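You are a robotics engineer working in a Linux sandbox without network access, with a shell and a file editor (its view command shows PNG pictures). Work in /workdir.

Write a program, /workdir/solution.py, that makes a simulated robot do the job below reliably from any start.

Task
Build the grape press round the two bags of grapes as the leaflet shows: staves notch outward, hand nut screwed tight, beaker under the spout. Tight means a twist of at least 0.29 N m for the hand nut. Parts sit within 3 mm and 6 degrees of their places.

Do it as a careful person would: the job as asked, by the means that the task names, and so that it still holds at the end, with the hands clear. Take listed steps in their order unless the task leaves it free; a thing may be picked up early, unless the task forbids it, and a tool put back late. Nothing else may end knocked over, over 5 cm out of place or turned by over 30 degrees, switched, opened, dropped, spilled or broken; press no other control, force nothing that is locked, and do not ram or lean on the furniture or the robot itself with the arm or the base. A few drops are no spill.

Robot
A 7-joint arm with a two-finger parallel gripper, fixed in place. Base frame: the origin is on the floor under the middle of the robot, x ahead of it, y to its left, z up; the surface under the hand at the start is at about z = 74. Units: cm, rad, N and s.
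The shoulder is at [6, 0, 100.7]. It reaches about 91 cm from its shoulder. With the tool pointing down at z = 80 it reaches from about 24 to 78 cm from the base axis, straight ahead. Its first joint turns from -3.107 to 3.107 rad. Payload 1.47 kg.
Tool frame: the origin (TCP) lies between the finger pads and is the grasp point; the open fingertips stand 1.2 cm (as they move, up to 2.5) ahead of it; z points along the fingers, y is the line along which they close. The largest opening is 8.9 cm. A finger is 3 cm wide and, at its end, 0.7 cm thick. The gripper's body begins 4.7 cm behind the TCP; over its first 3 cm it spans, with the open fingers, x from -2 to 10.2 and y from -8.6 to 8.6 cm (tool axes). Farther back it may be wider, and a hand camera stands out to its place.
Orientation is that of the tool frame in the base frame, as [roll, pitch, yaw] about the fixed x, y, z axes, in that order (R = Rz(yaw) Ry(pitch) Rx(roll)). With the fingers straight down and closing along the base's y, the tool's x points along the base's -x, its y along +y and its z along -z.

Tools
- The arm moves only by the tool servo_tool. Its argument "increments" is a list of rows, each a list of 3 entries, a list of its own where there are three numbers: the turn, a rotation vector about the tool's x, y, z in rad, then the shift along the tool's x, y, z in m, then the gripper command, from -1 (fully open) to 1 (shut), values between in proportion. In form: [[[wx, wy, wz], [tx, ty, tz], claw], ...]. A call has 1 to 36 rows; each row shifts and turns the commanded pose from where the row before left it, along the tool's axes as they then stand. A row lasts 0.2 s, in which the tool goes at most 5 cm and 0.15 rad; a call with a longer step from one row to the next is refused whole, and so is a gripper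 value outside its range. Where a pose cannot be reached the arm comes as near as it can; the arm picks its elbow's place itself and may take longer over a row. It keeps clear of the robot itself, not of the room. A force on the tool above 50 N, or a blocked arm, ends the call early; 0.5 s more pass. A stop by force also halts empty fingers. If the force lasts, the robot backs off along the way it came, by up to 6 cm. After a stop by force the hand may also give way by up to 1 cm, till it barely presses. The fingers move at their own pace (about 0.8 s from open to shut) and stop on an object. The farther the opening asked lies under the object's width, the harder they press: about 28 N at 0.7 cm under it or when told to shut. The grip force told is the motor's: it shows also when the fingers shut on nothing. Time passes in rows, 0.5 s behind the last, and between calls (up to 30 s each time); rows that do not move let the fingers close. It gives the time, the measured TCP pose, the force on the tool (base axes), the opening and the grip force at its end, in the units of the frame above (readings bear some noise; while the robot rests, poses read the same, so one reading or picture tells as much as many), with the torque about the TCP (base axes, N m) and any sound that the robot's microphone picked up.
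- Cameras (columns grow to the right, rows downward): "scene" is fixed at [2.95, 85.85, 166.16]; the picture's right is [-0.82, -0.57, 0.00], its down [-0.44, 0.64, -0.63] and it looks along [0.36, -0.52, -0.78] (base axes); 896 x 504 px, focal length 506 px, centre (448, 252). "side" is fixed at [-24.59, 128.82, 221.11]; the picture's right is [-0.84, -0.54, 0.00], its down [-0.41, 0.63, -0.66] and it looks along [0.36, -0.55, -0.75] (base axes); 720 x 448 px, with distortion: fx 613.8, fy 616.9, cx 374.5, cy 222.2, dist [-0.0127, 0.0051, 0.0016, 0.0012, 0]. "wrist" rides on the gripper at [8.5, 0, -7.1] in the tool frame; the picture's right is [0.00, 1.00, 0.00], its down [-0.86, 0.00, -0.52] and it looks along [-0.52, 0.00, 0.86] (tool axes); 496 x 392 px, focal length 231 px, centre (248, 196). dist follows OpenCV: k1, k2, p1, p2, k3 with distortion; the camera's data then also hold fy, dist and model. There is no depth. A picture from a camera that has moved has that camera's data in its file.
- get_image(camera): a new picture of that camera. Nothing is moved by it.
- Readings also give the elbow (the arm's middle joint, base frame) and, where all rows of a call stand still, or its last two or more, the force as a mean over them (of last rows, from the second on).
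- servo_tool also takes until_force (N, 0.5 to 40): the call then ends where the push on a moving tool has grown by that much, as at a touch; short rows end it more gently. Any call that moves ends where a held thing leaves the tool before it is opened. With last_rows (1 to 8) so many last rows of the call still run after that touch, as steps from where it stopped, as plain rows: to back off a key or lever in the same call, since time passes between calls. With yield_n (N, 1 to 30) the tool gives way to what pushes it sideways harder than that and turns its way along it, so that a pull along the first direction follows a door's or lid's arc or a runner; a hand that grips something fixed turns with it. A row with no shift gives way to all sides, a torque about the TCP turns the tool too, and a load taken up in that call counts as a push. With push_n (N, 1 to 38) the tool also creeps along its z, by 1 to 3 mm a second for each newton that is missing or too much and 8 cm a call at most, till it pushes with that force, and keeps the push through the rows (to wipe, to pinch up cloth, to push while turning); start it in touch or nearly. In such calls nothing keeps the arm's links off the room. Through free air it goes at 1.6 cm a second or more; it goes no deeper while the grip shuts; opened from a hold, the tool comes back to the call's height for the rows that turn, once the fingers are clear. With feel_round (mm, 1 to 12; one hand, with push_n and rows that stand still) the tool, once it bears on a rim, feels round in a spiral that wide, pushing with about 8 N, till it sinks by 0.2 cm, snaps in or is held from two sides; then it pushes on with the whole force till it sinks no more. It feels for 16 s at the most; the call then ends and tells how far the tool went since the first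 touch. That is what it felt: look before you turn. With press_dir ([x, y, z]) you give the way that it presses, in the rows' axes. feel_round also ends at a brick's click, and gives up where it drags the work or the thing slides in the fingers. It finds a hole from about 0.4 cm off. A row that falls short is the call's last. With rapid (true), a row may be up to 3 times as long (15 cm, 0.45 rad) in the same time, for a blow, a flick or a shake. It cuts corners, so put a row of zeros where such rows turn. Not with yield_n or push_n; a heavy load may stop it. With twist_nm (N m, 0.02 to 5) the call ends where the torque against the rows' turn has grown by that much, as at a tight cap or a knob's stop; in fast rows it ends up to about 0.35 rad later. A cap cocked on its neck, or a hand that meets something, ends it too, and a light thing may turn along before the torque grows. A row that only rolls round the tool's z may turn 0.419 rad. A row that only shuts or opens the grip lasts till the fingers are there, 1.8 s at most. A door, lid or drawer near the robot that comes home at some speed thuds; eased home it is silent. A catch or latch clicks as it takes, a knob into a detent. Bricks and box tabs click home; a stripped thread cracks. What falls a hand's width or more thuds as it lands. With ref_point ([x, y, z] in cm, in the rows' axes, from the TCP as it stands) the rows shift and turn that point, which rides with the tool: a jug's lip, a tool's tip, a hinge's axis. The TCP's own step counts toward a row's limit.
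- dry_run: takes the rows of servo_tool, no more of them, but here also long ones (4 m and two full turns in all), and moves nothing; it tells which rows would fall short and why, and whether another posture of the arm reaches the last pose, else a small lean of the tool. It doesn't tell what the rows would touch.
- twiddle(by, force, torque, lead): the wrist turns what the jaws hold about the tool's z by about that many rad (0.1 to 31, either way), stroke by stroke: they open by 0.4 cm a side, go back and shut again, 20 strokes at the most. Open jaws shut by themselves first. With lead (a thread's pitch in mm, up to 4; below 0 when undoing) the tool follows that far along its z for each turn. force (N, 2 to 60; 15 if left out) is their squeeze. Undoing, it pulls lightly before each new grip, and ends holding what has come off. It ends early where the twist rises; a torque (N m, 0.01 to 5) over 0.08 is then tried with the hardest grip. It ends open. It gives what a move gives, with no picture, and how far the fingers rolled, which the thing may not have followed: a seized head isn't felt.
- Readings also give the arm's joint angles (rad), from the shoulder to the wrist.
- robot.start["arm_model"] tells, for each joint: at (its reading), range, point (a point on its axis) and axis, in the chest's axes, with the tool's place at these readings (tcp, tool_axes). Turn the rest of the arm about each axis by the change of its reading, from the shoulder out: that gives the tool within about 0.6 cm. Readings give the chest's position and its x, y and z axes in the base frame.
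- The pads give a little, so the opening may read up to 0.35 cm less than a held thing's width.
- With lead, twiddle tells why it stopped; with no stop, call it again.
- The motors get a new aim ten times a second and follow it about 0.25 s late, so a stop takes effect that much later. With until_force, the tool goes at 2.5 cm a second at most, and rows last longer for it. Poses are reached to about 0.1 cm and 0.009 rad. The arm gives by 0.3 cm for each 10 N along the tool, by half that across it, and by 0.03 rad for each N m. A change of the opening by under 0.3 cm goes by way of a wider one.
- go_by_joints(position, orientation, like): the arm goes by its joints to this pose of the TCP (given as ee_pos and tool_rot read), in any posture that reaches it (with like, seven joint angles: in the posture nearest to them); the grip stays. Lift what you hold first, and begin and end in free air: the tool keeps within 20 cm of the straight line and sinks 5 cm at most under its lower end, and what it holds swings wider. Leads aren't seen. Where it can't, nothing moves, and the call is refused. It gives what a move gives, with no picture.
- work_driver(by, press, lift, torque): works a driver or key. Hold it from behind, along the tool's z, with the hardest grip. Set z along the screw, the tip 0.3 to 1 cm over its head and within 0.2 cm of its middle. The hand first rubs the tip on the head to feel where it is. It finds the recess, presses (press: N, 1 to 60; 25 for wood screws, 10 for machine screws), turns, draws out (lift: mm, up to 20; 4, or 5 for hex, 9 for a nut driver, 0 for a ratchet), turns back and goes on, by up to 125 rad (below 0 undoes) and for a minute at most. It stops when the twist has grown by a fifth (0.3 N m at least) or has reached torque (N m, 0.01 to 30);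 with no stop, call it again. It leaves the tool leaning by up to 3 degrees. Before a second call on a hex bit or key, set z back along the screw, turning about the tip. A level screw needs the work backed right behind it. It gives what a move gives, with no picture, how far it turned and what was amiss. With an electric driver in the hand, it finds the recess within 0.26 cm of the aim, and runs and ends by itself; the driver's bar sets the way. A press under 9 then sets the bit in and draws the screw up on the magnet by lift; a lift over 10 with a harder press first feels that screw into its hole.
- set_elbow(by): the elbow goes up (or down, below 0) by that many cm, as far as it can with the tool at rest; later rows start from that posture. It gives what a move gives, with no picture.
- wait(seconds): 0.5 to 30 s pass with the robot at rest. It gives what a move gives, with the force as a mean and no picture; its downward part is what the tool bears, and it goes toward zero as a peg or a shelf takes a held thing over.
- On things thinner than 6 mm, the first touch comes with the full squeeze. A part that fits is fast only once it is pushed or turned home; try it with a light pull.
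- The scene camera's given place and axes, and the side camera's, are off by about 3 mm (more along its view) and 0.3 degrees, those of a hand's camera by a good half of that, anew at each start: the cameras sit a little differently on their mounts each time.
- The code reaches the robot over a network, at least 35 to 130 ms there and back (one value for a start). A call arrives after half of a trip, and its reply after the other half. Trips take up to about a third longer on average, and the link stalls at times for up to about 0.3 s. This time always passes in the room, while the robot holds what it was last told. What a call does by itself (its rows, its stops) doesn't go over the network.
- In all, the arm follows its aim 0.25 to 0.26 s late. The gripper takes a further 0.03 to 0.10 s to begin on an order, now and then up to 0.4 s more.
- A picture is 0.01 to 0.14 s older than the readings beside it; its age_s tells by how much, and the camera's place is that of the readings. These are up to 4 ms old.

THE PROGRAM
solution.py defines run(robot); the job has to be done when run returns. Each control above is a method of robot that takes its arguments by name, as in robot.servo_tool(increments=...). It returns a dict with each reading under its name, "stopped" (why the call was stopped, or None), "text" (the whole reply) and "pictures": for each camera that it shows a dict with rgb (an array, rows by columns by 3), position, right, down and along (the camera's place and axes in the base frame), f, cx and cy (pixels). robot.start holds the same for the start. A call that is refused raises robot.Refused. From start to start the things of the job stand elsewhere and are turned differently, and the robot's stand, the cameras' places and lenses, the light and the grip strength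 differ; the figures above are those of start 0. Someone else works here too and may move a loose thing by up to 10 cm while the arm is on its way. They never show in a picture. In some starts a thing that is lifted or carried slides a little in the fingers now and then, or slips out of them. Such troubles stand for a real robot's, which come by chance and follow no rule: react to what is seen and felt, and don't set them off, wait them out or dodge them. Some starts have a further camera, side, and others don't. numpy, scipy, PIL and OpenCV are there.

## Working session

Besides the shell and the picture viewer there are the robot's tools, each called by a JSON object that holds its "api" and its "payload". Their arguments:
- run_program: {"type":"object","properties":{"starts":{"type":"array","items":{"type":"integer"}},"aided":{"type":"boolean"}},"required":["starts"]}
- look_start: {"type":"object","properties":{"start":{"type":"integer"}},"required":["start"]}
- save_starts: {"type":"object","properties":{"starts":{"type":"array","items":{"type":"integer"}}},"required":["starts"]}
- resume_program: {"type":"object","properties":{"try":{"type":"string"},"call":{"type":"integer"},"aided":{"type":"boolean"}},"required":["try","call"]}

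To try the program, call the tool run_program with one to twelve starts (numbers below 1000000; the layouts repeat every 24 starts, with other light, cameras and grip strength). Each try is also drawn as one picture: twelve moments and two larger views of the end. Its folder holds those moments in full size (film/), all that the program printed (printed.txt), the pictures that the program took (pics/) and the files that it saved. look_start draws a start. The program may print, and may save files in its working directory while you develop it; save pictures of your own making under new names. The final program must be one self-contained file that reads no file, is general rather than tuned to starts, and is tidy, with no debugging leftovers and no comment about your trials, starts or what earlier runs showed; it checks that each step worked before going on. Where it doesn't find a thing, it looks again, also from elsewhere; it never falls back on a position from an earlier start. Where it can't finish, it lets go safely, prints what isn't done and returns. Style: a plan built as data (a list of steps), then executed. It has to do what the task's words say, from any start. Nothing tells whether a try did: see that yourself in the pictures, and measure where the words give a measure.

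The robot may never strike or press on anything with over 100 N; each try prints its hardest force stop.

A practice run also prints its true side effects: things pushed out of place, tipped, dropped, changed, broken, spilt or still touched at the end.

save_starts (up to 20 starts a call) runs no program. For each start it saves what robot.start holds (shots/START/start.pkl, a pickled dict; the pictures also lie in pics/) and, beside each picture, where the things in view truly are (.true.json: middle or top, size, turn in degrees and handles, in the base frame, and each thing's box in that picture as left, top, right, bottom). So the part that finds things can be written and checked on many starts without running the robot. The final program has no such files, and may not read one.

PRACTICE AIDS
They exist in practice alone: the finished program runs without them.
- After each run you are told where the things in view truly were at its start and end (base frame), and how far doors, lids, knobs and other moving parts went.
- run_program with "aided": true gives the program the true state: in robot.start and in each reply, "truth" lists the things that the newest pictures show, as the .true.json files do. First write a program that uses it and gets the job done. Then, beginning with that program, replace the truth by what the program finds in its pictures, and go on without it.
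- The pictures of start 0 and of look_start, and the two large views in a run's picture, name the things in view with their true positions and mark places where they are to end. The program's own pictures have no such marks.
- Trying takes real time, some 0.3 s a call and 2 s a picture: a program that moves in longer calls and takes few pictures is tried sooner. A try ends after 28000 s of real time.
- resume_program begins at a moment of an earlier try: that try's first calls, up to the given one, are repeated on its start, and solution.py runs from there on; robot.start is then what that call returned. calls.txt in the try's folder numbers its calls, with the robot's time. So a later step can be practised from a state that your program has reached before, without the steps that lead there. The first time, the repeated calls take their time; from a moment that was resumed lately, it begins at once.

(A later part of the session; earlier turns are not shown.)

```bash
            views = self.inspect(part)
            start = self.holds(part)
            aside = shared_grip(start, start) is not None and elsewhere(self.arm, self.scene, part, start)
            if aside:
                self.pick(part, start, aside[1], views)
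                return self.put(part, aside[0], wary=False)
        raise Trouble("the hand cannot get at a part")

    def neighbours(self, body, part, reach):
        """The other loose parts within reach of a body, the nearest first."""
        gaps = {other: gap(body, [other], reach) for other in self.loose_parts() if other is not part}
        return sorted((other for other in gaps if gaps[other] < reach), key=gaps.get)

    def bring(self, step, views):
        """Brings a step's part to its place or nearer to that: onto a stopover, or by making room for it."""
        arm, scene, part = self.arm, self.scene, step.part
        end = Holds(arm, scene, part, self.goal(step).pose, self.way(step), False)
        earlier = [other.part for other in self.plan[:self.plan.index(step) + 1]]
        in_way = [other for other in scene.parts if other not in earlier and any(
            gap(end.body.shifted(offset), [other]) < 0.15 for offset in waypoints(end.way))]
        if in_way:
            return self.clear_away(sorted(in_way, key=lambda other: -other.lowest))
        if shared_grip(end, end) is None:
            return self.clear_away(self.neighbours(end.body, part, 8))
        start = self.holds(part)
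        if shared_grip(start, start) is None:
            return self.clear_away(self.neighbours(part, part, 8))
        there, grip = end, shared_grip(start, end)
        if grip is None:
            there, grip = stopover(arm, scene, part, start, end) or elsewhere(arm, scene, part, start) or (None, None)
        if grip is None:
            return self.clear_away(self.neighbours(part, part, 15))
        self.pick(part, start, grip, views)
        self.put(part, there, step.twist if there is end else 0.0)

    def choose(self, step):
        """The part for a step: the nearest loose one of its kind, but first any that lies on the press."""
        loose = [part for part in self.loose_parts() if part.kind is step.kind]
        if not loose:
            self.searched = False
            raise Trouble(f"no {step.kind.name} is to be seen")
        return min(loose, key=lambda part: norm(part.middle - self.goal(step).middle))

    def attempt(self, step):
        """Looks at a step's part and, unless it is in place, works on it."""
        if self.scene is None:
            self.take_stock()
        self.recover()
        for part in self.loose_parts():
            if part.doubted and part is not step.part:
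                self.inspect(part)
        if self.lost and not self.searched:
            self.find_lost()
        if step.part not in self.scene.parts:
            step.part = self.choose(step)
        views = self.inspect(step.part)
        if not self.in_place(step):
            self.bring(step, views)

    def build(self):
        """Works at the first step that is not done, till none is left or one keeps failing."""
        while step := next((step for step in self.plan if not self.done(step)), None):
            step.attempts += 1
            if step.attempts > 16:
                return
            try:
                self.attempt(step)
            except Trouble as trouble:
                print(f"{step.title}: {trouble}")

    def leave(self):
        """Lets go of whatever is still held and lifts the hand clear."""
        for _ in range(4):
            try:
                self.recover()
                break
            except Trouble as trouble:
                print(f"leaving: {trouble}")
        if self.load:
            self.arm.glide(shift(z=TABLE - self.arm.aim[2, 3]) @ self.arm.aim, 0.5, until_force=4)
            self.let_go()
        self.arm.glide(shift(z=max(0, TABLE + 30 - self.arm.aim[2, 3])) @ self.arm.aim, until_force=15)


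def run(robot):
    worker = Worker(robot, [copy(step) for step in PLAN])
    worker.build()
    worker.leave()
    undone = [step.title for step in worker.plan if not worker.done(step)]
    print("Not done: " + ", ".join(undone) if undone else "The press is built and the hand nut is tight.")
E
python - <<'E'
p='src/g_job.py'; s=open(p).read()
s=s.replace("@dataclass\nclass Step","@dataclass(eq=False)\nclass Step")
s=s.replace('"""The part for a step: the nearest loose one of its kind, but first any that lies on the press."""','"""The part for a step: the nearest loose one of its kind."""')
open(p,'w').write(s)
p='src/dd_scene.py'; s=open(p).read()
s=s.replace('''class Part(Body):
    def __init__''','''class Part(Body):
    """A part of the press. It is `doubted` while it may have moved since it was last looked at."""

    def __init__''').replace("self.kind, self.doubted, self.tight = kind, False, False","self.kind, self.doubted, self.tight, self.gripped = kind, False, False, None")
open(p,'w').write(s)
p='src/e_arm.py'; s=open(p).read()
s=s.replace("        self.aim = self.pose\n        self.widest","        self.aim = self.before = self.pose\n        self.widest")
s=s.replace('''        try:
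            return self.note(''','''        self.before = self.pose
        try:
            return self.note(''')
open(p,'w').write(s)
E
sed -i "s/'half round plate':'plate'/'half round plate':'half plate'/" lib.py; sed -i "s/^NAME=/KINDS['plate']=PLATE\nNAME=/" lib.py; cat t6.py
```

```text
from lib import *
NAME={'juice beaker':'beaker','bag of grapes':'bag','half round plate':'plate','press block':'block','basket stave':'stave','basket hoop':'hoop'}
F=pickle.load(open('fix.pkl','rb'))
for s in map(int,sys.argv[1:]):
    d=survey(s);T=d['press'];V=d['V'];t=time.time();sc=Scene(T)
    for n,sh in (('rack',RACK),('tray',TRAY),('leaf',LEAFLET)): sc.fixtures[sh]=Body(sh,F[s][n])
    sc.find_staves(V);st=np.array([p.seen for p in sc.parts])
    f=sc.find_parts([BEAKER,BAG,BAG,HOOP,PLATE,PLATE,BLOCK,BLOCK,DISC,WASHER,NUT],sc.spots(),V)
    txt=f'{s} st{len(st)} {st[:,0].min():.2f} d{(st[:,0]-st[:,1]).min():.2f} n{len(f)} '
    for p in sorted(f,key=lambda p:p.kind.name):
        e=min([norm(p.middle-t['centre']) for t in truth(s%24) if NAME[t['name']]==p.kind.name]or[0]);tl=np.degrees(np.arccos(min(1,p.pose[2,2])))
        txt+=f'{p.kind.name[:2]}{p.seen*100:.0f}'+(f'E{e:.1f}' if e>.25 else '')+(f't{tl:.0f}' if tl>.5 else '')+' '
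    print(txt,round(time.time()-t),flush=True)
    pickle.dump([(p.kind.name,p.pose) for p in sc.parts],open(f'/tmp/parts{s}.pkl','wb'))
```

```bash
cd /workdir; wc -l dev/src/*; cat dev/mk.sh dev/par.sh
```

```text
  218 dev/src/a_geom.py
  114 dev/src/b_models.py
  138 dev/src/bb_kinds.py
  199 dev/src/c_vision.py
  117 dev/src/d_search.py
  173 dev/src/dd_scene.py
  120 dev/src/e_arm.py
  247 dev/src/f_plan.py
  486 dev/src/g_job.py
 1812 total
cd /workdir/dev; cat src/*.py $@ > ../solution.py; python -c "compile(open('../solution.py').read(),'s','exec')"
export OMP_NUM_THREADS=1 OPENBLAS_NUM_THREADS=1; python $1 $(seq 24 35) > /tmp/o1 2>&1 & python $1 $(seq 36 47) > /tmp/o2 2>&1; wait; cat /tmp/o1 /tmp/o2
```

```bash
cd /workdir/dev/src; cat a_geom* b_models* bb_kinds*
```

```text
"""Builds the grape press round the two bags of grapes, in the order of the leaflet.

Every part has a small solid model. Its pose is found by laying the model's edges over
pictures from the hand camera: before it is gripped, while it is held and after it is placed.
Units are cm, rad, N and s; a pose is a 4 x 4 matrix in the robot's base frame.
"""
from copy import copy
from dataclasses import dataclass
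from functools import cache, cached_property
from itertools import product

import cv2
import numpy as np
from numpy import pi
from numpy.linalg import inv, norm
from scipy.sparse.csgraph import dijkstra
from scipy.spatial import ConvexHull, KDTree
from scipy.spatial.transform import Rotation

# ---------------------------------------------------------------- poses and solids


def shift(x=0.0, y=0.0, z=0.0):
    pose = np.eye(4)
    pose[:3, 3] = x, y, z
    return pose


def turn(x=0.0, y=0.0, z=0.0):
    """The pose of a rotation vector."""
    pose = np.eye(4)
    pose[:3, :3] = cv2.Rodrigues(np.array([x, y, z], float))[0]
    return pose


def screw(six):
    """The pose of a shift (three numbers) and a rotation vector (three more)."""
    return shift(*six[:3]) @ turn(*six[3:])


def unscrew(pose):
    return np.r_[pose[:3, 3], Rotation.from_matrix(pose[:3, :3]).as_rotvec()]


def moved(pose, points):
    return np.asarray(points, float) @ pose[:3, :3].T + pose[:3, 3]


def unit(vectors):
    return vectors / np.maximum(norm(vectors, axis=-1, keepdims=True), 1e-9)


def wrap(angle):
    return (angle + pi) % (2 * pi) - pi


def bearing(vector):
    return np.arctan2(vector[1], vector[0])


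def apart(a, b):
    """The distance and the angle between two poses."""
    six = unscrew(inv(a) @ b)
    return norm(six[:3]), norm(six[3:])


def circle(radius, count=32, phase=0.0):
    angles = phase + np.arange(count) * 2 * pi / count
    return np.c_[radius * np.cos(angles), radius * np.sin(angles)]


def octagon(apothem):
    return circle(apothem / np.cos(pi / 8), 8, -pi / 8)


def rectangle(x0, x1, y0, y1):
    return np.array([[x0, y0], [x1, y0], [x1, y1], [x0, y1]], float)


def segment(radius, cut, count):
    """The part of a circle beyond the line y = cut."""
    first = np.arcsin(cut / radius)
    angles = np.linspace(first, pi - first, count + 1)
    return radius * np.c_[np.cos(angles), np.sin(angles)]


def level(outline, *heights):
    """The corners of an outline at each of some heights."""
    return np.vstack([np.c_[outline, np.full(len(outline), z)] for z in heights])


def box(x0, x1, y0, y1, z0, z1):
    return level(rectangle(x0, x1, y0, y1), z0, z1)


def faces_of(corners):
    """The planes of the convex hull, as outward normal and offset."""
    planes = ConvexHull(corners).equations
    same = np.abs(planes[:, None] - planes).max(axis=2) < 1e-4
    return planes[~np.tril(same, -1).any(axis=1)]


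def edges_of(corners):
    """The hull's edges, each as its two ends and the normals of its two faces."""
    planes = faces_of(corners)
    on = np.abs(corners @ planes[:, :3].T + planes[:, 3]) < 1e-4
    shared = np.triu(on.T.astype(int) @ on, 1)
    return [(*corners[on[:, i] & on[:, j]], planes[i, :3], planes[j, :3])
            for i, j in zip(*np.nonzero(shared == 2))]


def outline(points, normal=(0, 0, 1), closed=True):
    """Edges that lie in a face, such as the rim of a hole."""
    normal = np.array(normal, float)
    edges = [(a, b, normal, normal) for a, b in zip(points, np.roll(points, -1, axis=0))]
    return edges if closed else edges[:-1]


def along_edges(edges, step):
    """Cuts edges into short stretches. Gives their middles, spans and the normals beside them."""
    rows = []
    for a, b, left, right in edges:
        count = max(1, round(norm(b - a) / step))
        rows += [(a + (b - a) * (i + 0.5) / count, (b - a) / count, left, right) for i in range(count)]
    return np.reshape(rows, (-1, 4, 3)).swapaxes(0, 1)


class Shape:
    """A union of convex solids, with sample points along the edges that a camera may see.

    The edges are those of `solids` and the `lines`; `bulk` only takes up room.
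    A `rounded` shape shows nothing but its outline.
    """

    def __init__(self, solids=(), lines=(), bulk=(), step=0.4, rounded=False):
        self.solids = [*solids, *bulk]
        self.corners = np.vstack(self.solids)
        self.radius = norm(self.corners, axis=1).max()
        self.low, self.high = self.corners.min(axis=0), self.corners.max(axis=0)
        self.middle = (self.low + self.high) / 2
        planes = [faces_of(solid) for solid in self.solids]
        self.planes = np.vstack(planes).astype(np.float32)
        self.starts = np.cumsum([0] + [len(p) for p in planes[:-1]])
        edges = along_edges([edge for solid in solids for edge in edges_of(solid)], step)
        points, _, left, right = edges
        filled = [self.distance(points + 0.03 * way) < -1e-3 for way in (left - right, right - left, left + right)]
        seam = (filled[0] | filled[1]) & ~filled[2]
        self.points, self.spans, self.left, self.right = np.hstack([along_edges(lines, step), edges[:, ~seam]])
        bend = np.sum(self.left * self.right, axis=1)
        self.sharp = ((bend < 0.6) & (not rounded)) | (bend > 0.99999)

    @cached_property
    def frame(self):
        """Points on all corners and edges: where two shapes meet, one's frame is in the other."""
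        edges = [edge for solid in self.solids for edge in edges_of(solid)]
        return np.vstack([self.corners, along_edges(edges, 0.8)[0]])

    @cached_property
    def core(self):
        """Points spread evenly through the inside."""
        points = np.random.default_rng(0).uniform(self.low, self.high, (6000, 3))
        depth = -self.distance(points)
        return points[depth > min(0.25, 0.4 * np.median(depth[depth > 0]))]

    def over_planes(self, points):
        return np.float32(points) @ self.planes[:, :3].T + self.planes[:, 3]

    def distance(self, points):
        """About how far points lie outside the shape; below zero inside it."""
        return np.maximum.reduceat(self.over_planes(points), self.starts, axis=1).min(axis=1)

    def hides(self, points, eye, margin):
        """Which points the shape, grown by a margin, hides from the eye."""
        here, there = self.over_planes(points) - margin, self.over_planes(eye) - margin
        with np.errstate(divide="ignore", invalid="ignore"):
            crossing = here / (here - there)
        enter = np.where(here > 0, np.where(there > 0, 2, crossing), 0)
        leave = np.where((here <= 0) & (there > 0), crossing, 1)
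        return (np.maximum.reduceat(enter, self.starts, axis=1)
                < np.minimum.reduceat(leave, self.starts, axis=1)).any(axis=1)

    def seen_from(self, eye):
        """The numbers of the edge points that show from the eye."""
        sight = eye - self.points
        left, right = np.sum(sight * self.left, axis=1) > 0, np.sum(sight * self.right, axis=1) > 0
        chosen = np.flatnonzero((left != right) | (self.sharp & left))
        return chosen[~self.hides(self.points[chosen], eye, -0.02)]


@dataclass(eq=False)
class Body:
    shape: Shape
    pose: np.ndarray

    @property
    def middle(self):
        return moved(self.pose, self.shape.middle)

    @property
    def lowest(self):
        return (self.shape.corners @ self.pose[2, :3]).min() + self.pose[2, 3]

    def shifted(self, offset):
        return Body(self.shape, shift(*offset) @ self.pose)


def gap(body, others, enough=1.0):
    """The distance from a body to the nearest of the others, counted up to `enough`."""
    for other in others:
        if norm(body.pose[:3, 3] - other.pose[:3, 3]) > body.shape.radius + other.shape.radius + enough:
            continue
        for a, b in ((body, other), (other, body)):
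            points = moved(inv(b.pose) @ a.pose, a.shape.frame)
            reach = (b.shape.high - b.shape.low) / 2 + max(enough, 0)
            near = (np.abs(points - b.shape.middle) < reach).all(axis=1)
            if near.any():
                enough = min(enough, b.shape.distance(points[near]).min())
    return enough


# ---------------------------------------------------------------- models of the things

TABLE = 74.0
BOARD = 1.1
DOWN = np.diag([1.0, -1, -1, 1])


def drum(radius, *heights, count=32):
    return level(circle(radius, count), *heights)


def ring_shape(radius, hole, height):
    return Shape([drum(radius, 0, height)], outline(drum(hole, height, count=16))
                 + outline(drum(hole, 0, count=16), (0, 0, -1)))


def press_shape():
    """The base of the press. Its origin is on the table under the spindle, x toward the spout."""
    rims = [circle(radius, 24, pi / 24) for radius in (8.3, 7.93)]
    lines = outline(level(octagon(6.29), 9.2)) + outline(level(octagon(4.66), 9.16))
    lines += outline(level(rectangle(-8.78, 14.39, -8.59, 8.59), BOARD))
    lines += outline(drum(0.48, 21.03, count=12))
    for rim in rims:
        lines += outline(level(rim, 8.82), closed=False)
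    lines += outline(drum(2.93, BOARD + 0.42) + [11.3, 0, 0])
    strokes = [[[8.1, side * 1.11, 8.82], [10.3, side * 1.11, 7.74]] for side in (-1, 1)]
    bulk = [box(-8.8, 14.4, -8.6, 8.6, 0, BOARD), drum(4.6, 0, 1.8, count=12), drum(3.2, 0, 7, count=8),
            level(rims[0], 6.9, 7.3), box(-4.7, 4.7, -0.58, 0.58, 7, 8.75),
            np.vstack([drum(0.6, 7, 20.85, count=12), drum(0.48, 21.03, count=12)]),
            np.vstack([box(7.9, 8, -1.1, 1.1, 6.9, 8.8), box(10.3, 10.4, -1.1, 1.1, 6.9, 7.7)])]
    for k in range(8):
        spin = turn(z=k * pi / 4)
        strokes += [moved(spin, [[x, -1.6, z], [x, 1.6, z]]) for x, z in ((5.91, 9.2), (4.98, 9.16))]
        strokes += [moved(spin, [[5, y, 9.16], [5.8, y, 9.16]]) for y in (-1.73, 1.73)]
        bulk.append(moved(spin, level(np.vstack([octagon(6.29)[:2], octagon(4.68)[:2]]), 7, 9.16)))
        bulk.append(moved(spin, level(np.vstack([rims[0][:4], rims[1][:4:3]]), 7, 8.82)))
    for stroke in strokes:
        lines += outline(np.array(stroke), closed=False)
    return Shape(lines=lines, bulk=bulk, step=0.5)


def rack_shape():
    """The rack on its board. Its origin is on the table amid the eight pockets."""
    rails, lines = [], outline(level(rectangle(-13, 13, -6.3, 23.6), BOARD))
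    for y in (-3.1, 3.1):
        rails += [box(-12, 12, y + side * 0.56, y + side * 1.29, BOARD, 3.3) for side in (-1, 1)]
        for x, half in product((-6.2, 0, 6.2), (0.59, 1.29)):
            lines += outline(level(rectangle(x - half, x + half, y - 0.56, y + 0.56), 3.3))[1::2]
    return Shape(rails, lines, [box(-13, 13, -6.3, 23.6, 0, BOARD)], step=0.8)


def leaflet_shape():
    lean = turn(x=1.06)
    sheet = moved(lean, level(rectangle(-21, 21, 0.8, 30.6), 0))
    return Shape(lines=outline(sheet, lean[:3, 2]), bulk=[np.vstack([sheet, sheet * [1, 1, 0]])], step=1)


def bag_shape():
    plan = segment(4.48, 0.67, 10) - [0, 2.575]
    return Shape([np.vstack([level(0.9 * plan - [0, 0.03], 0, 5.8), level(plan, 0.43, 5.37)])], rounded=True)


def stave_shape():
    """A stave, upright, with its notch toward -y."""
    tenon = np.vstack([box(-1.7, 1.7, -0.15, 0.45, 7.2, 8.75), level(rectangle(-1.7, 1.7, 0.11, 0.45), 9.2)])
    return Shape([box(-1.7, 1.7, -0.45, 0.45, 0, 7.2), tenon], step=0.25)


def hoop_shape():
    wall = level(np.vstack([octagon(6)[:2], octagon(5.72)[:2]]), 0, 1.6)
    walls = [moved(turn(z=k * pi / 4), wall) for k in range(8)]
    lines = [edge for solid in walls for edge in edges_of(solid) if norm(edge[1] - edge[0]) > 3]
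    return Shape([box(side * 6, side * 8.4, -0.56, 0.56, 0, 1.6) for side in (-1, 1)], lines, walls)


def nut_shape():
    lobes = np.vstack([tip + circle(0.9, 18, bearing(tip) - pi / 6)[:4] for tip in circle(1.75, 6)])
    knob = np.vstack([level(0.95 * lobes, 1.0, 2.6), level(lobes, 1.25, 2.35)])
    return Shape([knob, drum(1.3, 0, 1.0, count=20)], outline(drum(0.64, 2.6, count=16))
                 + outline(drum(0.64, 0, count=16), (0, 0, -1)))


def fingertip(opening):
    """How far the fingertips stand ahead of the TCP."""
    return np.sqrt(5.5 ** 2 - (opening / 2 - 0.9) ** 2) - 2.99


@cache
def hand_shape(opening):
    """The gripper with its camera and the wrist, in the tool frame."""
    pad, tip = opening / 2, fingertip(opening)
    finger = [box(-1.5, 1.5, pad, pad + 0.7, tip - 2.2, tip),
              box(-1.6, 1.6, pad, pad + 1.15, tip - 4, tip - 2.1),
              np.vstack([box(-1.6, 1.6, pad + 0.4, pad + 1.7, tip - 5.1, tip - 4),
                         box(-1.6, 1.6, 1.3, 2.7, -8, -7)]),
              level([(pad + 1.2, tip - 4.1), (pad + 3, tip - 5.3), (5.3 + 0.8 * pad, tip - 6.3 - 0.4 * pad),
                     (5.2 + 0.8 * pad, tip - 6.8 - 0.4 * pad), (4.5, -9.5)], -0.8, 0.8)[:, [2, 0, 1]]]
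    body = [box(-2, 2, -5.2, 5.2, -7.7, -4.7),
            np.vstack([level(rectangle(-2, 2, -5.2, 5.2), -7.7), box(-3.8, 3.8, -4.6, 4.6, -15, -11)]),
            box(-6, -3, -2.2, 2.2, -13.6, -9), drum(5, -30, -15, count=8),
            box(7.2, 11.2, -2.2, 2.2, -10.3, -6.2),
            np.vstack([box(3, 4, -0.6, 0.6, -13.8, -12), box(8, 9, -0.6, 0.6, -10, -8.3)])]
    return Shape(bulk=finger + [solid * [1, -1, 1] for solid in finger] + body)


PRESS, RACK, LEAFLET = press_shape(), rack_shape(), leaflet_shape()
BOWL = Shape(bulk=PRESS.solids[1:])
TRAY = Shape([box(-13, 13, -15, 15, 0, BOARD)], step=1)
BALL = Shape(bulk=[np.vstack([drum(6.5, -2.7, 2.7, count=8), drum(2.7, -6.5, 6.5, count=8)])])

# The bench that the press is fixed to, in the press's frame: its front edge and the walls.
BENCH_FRONT, SIDE_WALL, BACK_WALL = -23.0, 67.0, 54.0


# ---------------------------------------------------------------- the kinds of parts

@dataclass
class Pinch:
    """Two opposite faces for the pads. The frame lies between them; they span its x and z.

    The fingers may come from its `sides`, counted in quarter turns from its z to its x.
    """
    frame: np.ndarray
    width: float
    length: float
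    height: float
    cost: float = 0.0
    sides: tuple = (0, 1, 2, 3)


@dataclass(eq=False)
class Kind:
    """A kind of part. It looks the same after 1 / `folds` of a turn and, if `flips`, upside down.

    `hue` gives the middle and the spread of its colour, `downs` the ways it may lie once fallen
    and `alike` the turns after which it looks nearly the same.
    """
    name: str
    shape: Shape
    hue: tuple
    pinches: list
    folds: int = 1
    flips: bool = False
    downs: tuple = ()
    alike: tuple = ()

    @cached_property
    def twins(self):
        height = shift(z=self.shape.middle[2])
        sides = [np.eye(4), height @ turn(y=pi) @ inv(height)][:1 + self.flips]
        return np.array([side @ turn(z=2 * pi * k / self.folds) for side in sides for k in range(self.folds)])

    def nearest_twin(self, pose, goal):
        """The same pose, told in the way that is nearest to a goal."""
        twins = pose @ self.twins
        pose = twins[np.einsum("nij,ij->n", twins[:, :3, :3], goal[:3, :3]).argmax()]
        if self.folds > 2:
            pose = pose @ turn(z=bearing(goal[:3, 0] @ pose[:3, :3]))
        return pose

    def resting(self, down):
        """The pose in which a direction of the part points down and it lies on the origin."""
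        pose = np.eye(4)
        pose[:3, :3] = Rotation.align_vectors([[0, 0, -1]], [unit(np.array(down, float))])[0].as_matrix()
        return shift(*-moved(pose, self.shape.middle)[:2], -Body(self.shape, pose).lowest) @ pose

    @cached_property
    def rests(self):
        return [self.resting(down) for down in ((0, 0, -1), *self.downs)]

    def nearest_down(self, pose):
        """The direction of the part that would point down if it came to rest from a pose."""
        downs = np.vstack([-(rest @ self.twins)[:, 2, :3] for rest in self.rests])
        return downs[np.argmin(downs @ pose[2, :3])]

    def lookalikes(self, pose):
        middle = shift(*self.shape.middle)
        return [pose @ middle @ turn(*spin) @ inv(middle) for spin in self.alike]

    @cached_property
    def grips(self):
        """The ways to hold it: tool poses in its frame, with their widths and costs."""
        rows = [row for pinch in self.pinches for quarter in pinch.sides for row in self.grips_of(pinch, quarter)]
        return [np.array(column) for column in zip(*rows)]

    def grips_of(self, pinch, quarter):
        """The grips on a pinch from one of its four sides. A large patch near the weight is cheap."""
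        frame = pinch.frame @ turn(y=quarter * pi / 2)
        wide, top = np.roll([pinch.length / 2, pinch.height / 2], quarter)
        steps = np.linspace(-0.95, 0.95, 20)
        face = np.array([(x * wide, 0, z * top) for x in steps for z in steps])
        points = moved(inv(frame), self.shape.frame)
        ledges = points[(np.abs(points[:, 1]) > pinch.width / 2 + 0.1) & (points[:, 2] < 0.01 - top), 2]
        bottom = ledges.max(initial=points[:, 2].min())
        weight = moved(inv(frame), self.shape.core.mean(axis=0))
        floors = {max(top - depth, bottom + min(0.1 * (top - bottom) + 0.08, 0.25)) for depth in (1.2, 1.8, 2.5, 3.2)}
        for floor, offset, lean in product(floors, np.linspace(-1, 1, 19) * (wide + 1.2), np.arange(-4, 5) * pi / 12):
            height = floor + 1.5 * abs(np.sin(lean))
            tips = shift(offset - np.tan(lean) * (top - height) / 2, 0, height) @ turn(y=lean) @ DOWN
            x, _, z = moved(inv(tips), face).T
            touched = (np.abs(x) < 1.5) & (z < 0) & (z > -3.6)
            area = touched.mean() * 4 * wide * top
            if area > min(0.35, 1.2 * wide * top):
                patch = face[touched]
                lever = abs(patch[:, 0].mean() - weight[0]) / norm(patch.std(axis=0))
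                cost = pinch.cost + 1.5 / area + 0.1 * lever + 0.4 * abs(x[touched].mean())
                for side in (0, pi):
                    yield frame @ tips @ shift(z=-fingertip(pinch.width - 0.3)) @ turn(z=side), pinch.width, cost


GREY, WOOD = (0.1, -0.08, 0.2, 0.2), (0.38, -0.53, 0.22, 0.25)
ENDWISE, FLATWISE = turn(z=pi / 2), turn(x=pi / 2)
BEAKER = Kind("beaker", Shape([np.vstack([drum(2.52, 0), drum(2.61, 4.6)])], outline(drum(2.32, 4.6))),
              (0.13, -0.12, 0.25, 0.28),
              [Pinch(shift(z=2.3), 5.2, 1, 4.6, sides=(0, 1, 2)), Pinch(shift(z=2.3) @ FLATWISE, 4.6, 3, 5, 4, (0,))],
              24, downs=((1, 0, 0), (0, 0, 1)), alike=((pi, 0, 0),))
BAG = Kind("bag", bag_shape(), (0.36, 0.05, 0.33, 0.19),
           [Pinch(shift(z=2.9), 3.8, 3.2, 5, sides=(0, 1)),
            Pinch(shift(0, -0.3, 2.9) @ FLATWISE, 5.8, 5, 2.8, sides=(0, 1, 2)),
            Pinch(shift(0, -2.575, 2.9) @ turn(z=1.1) @ shift(1.34, 0.44), 8.1, 1, 5, 2)],
           flips=True, downs=((0, -1, 0), (0, 1, 0)))
STAVE = Kind("stave", stave_shape(), WOOD,
             [Pinch(shift(0, 0.15, 8.15), 0.6, 3.4, 1.5, sides=(0, 1, 3)),
              Pinch(shift(z=4.6) @ ENDWISE, 3.4, 0.9, 9.2, 2), Pinch(shift(z=3.6), 0.9, 3.4, 7.2, 3, (1, 2, 3))],
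             downs=((0, 1, 0), (0, -1, 0), (1, 0, 0), (-1, 0, 0)), alike=tuple(pi * np.eye(3)))
HOOP = Kind("hoop", hoop_shape(), GREY,
            [Pinch(shift(7.2, 0, 0.8), 1.12, 2.4, 1.6, sides=(0, 1)),
             *(Pinch(turn(z=k * pi / 4) @ shift(0, 5.86, 0.8), 0.28, 3, 1.6, sides=(0,)) for k in (-1, 0, 1)),
             *(Pinch(turn(z=k * pi / 4) @ shift(0, -5, 0.8) @ FLATWISE, 1.6, 1, 2, 5, (0,)) for k in (-1, 0, 1)),
             Pinch(shift(7.2, 0, 0.8) @ FLATWISE, 1.6, 2.4, 1.12, 4, (1,))], 2, True)
PLATE = Kind("half plate", Shape([level(segment(4.85, 0.66, 12) - [0, 2.6], 0, 1.2),
                                  box(-3.08, 3.08, -0.6, 0.6, 1.2, 2.6)]), WOOD,
             [Pinch(shift(z=1.9), 1.2, 6.16, 1.4, sides=(0, 1, 3)),
              Pinch(shift(z=1.9) @ ENDWISE, 6.16, 1.2, 1.4, sides=(0, 1, 3)),
              Pinch(shift(0, 0.155, 0.6), 4.19, 3, 1.2, 1.5), Pinch(shift(z=1.3) @ FLATWISE, 2.6, 6.16, 1.2, 3)],
             downs=((0, -1, 0), (0, 1.4, 1.65), (0, -1.4, 1.34), (0, 0, 1)))
BLOCK = Kind("block", Shape([box(-3.9, 3.9, -1, 1, 0, 2.2)]), (0.2, -0.39, 0.2, 0.22),
             [Pinch(shift(z=1.1), 2, 7.8, 2.2, sides=(0, 1)), Pinch(shift(z=1.1) @ ENDWISE, 7.8, 2, 2.2, sides=(0, 1)),
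              Pinch(shift(z=1.1) @ FLATWISE, 2.2, 7.8, 2, sides=(0, 1))],
             2, True, ((0, 1, 0), (1, 0, 0)), ((pi / 2, 0, 0),))
DISC = Kind("disc", ring_shape(2.78, 0.68, 1.2), GREY,
            [Pinch(shift(z=0.6), 5.56, 1, 1.2, sides=(0, 1)), Pinch(shift(z=0.6) @ FLATWISE, 1.2, 1, 5.5, 3, (0,))],
            24, True, ((1, 0, 0),))
WASHER = Kind("washer", ring_shape(1.5, 0.67, 0.6), (0.3, -0.9, 0.27, 0.42),
              [Pinch(shift(z=0.3), 3, 1, 0.6, sides=(0, 1)), Pinch(shift(z=0.3) @ FLATWISE, 0.6, 1, 3, 3, (0,))],
              24, True)
NUT = Kind("hand nut", nut_shape(), (1.25, -0.14, 0.7, 0.3),
           [*(Pinch(shift(z=1.8) @ turn(z=k * pi / 12), 5.4, 1.5, 1.4, sides=(0, 1, 2)) for k in range(4)),
            Pinch(shift(z=1.3) @ FLATWISE, 2.6, 1, 2.6, 3, (0,))],
           6, downs=((0, 0, 1), (0, 0.6, -0.8), (0.6, 0, -0.8), (1, 0, 0), (0, 1, 0)), alike=((pi, 0, 0),))
```

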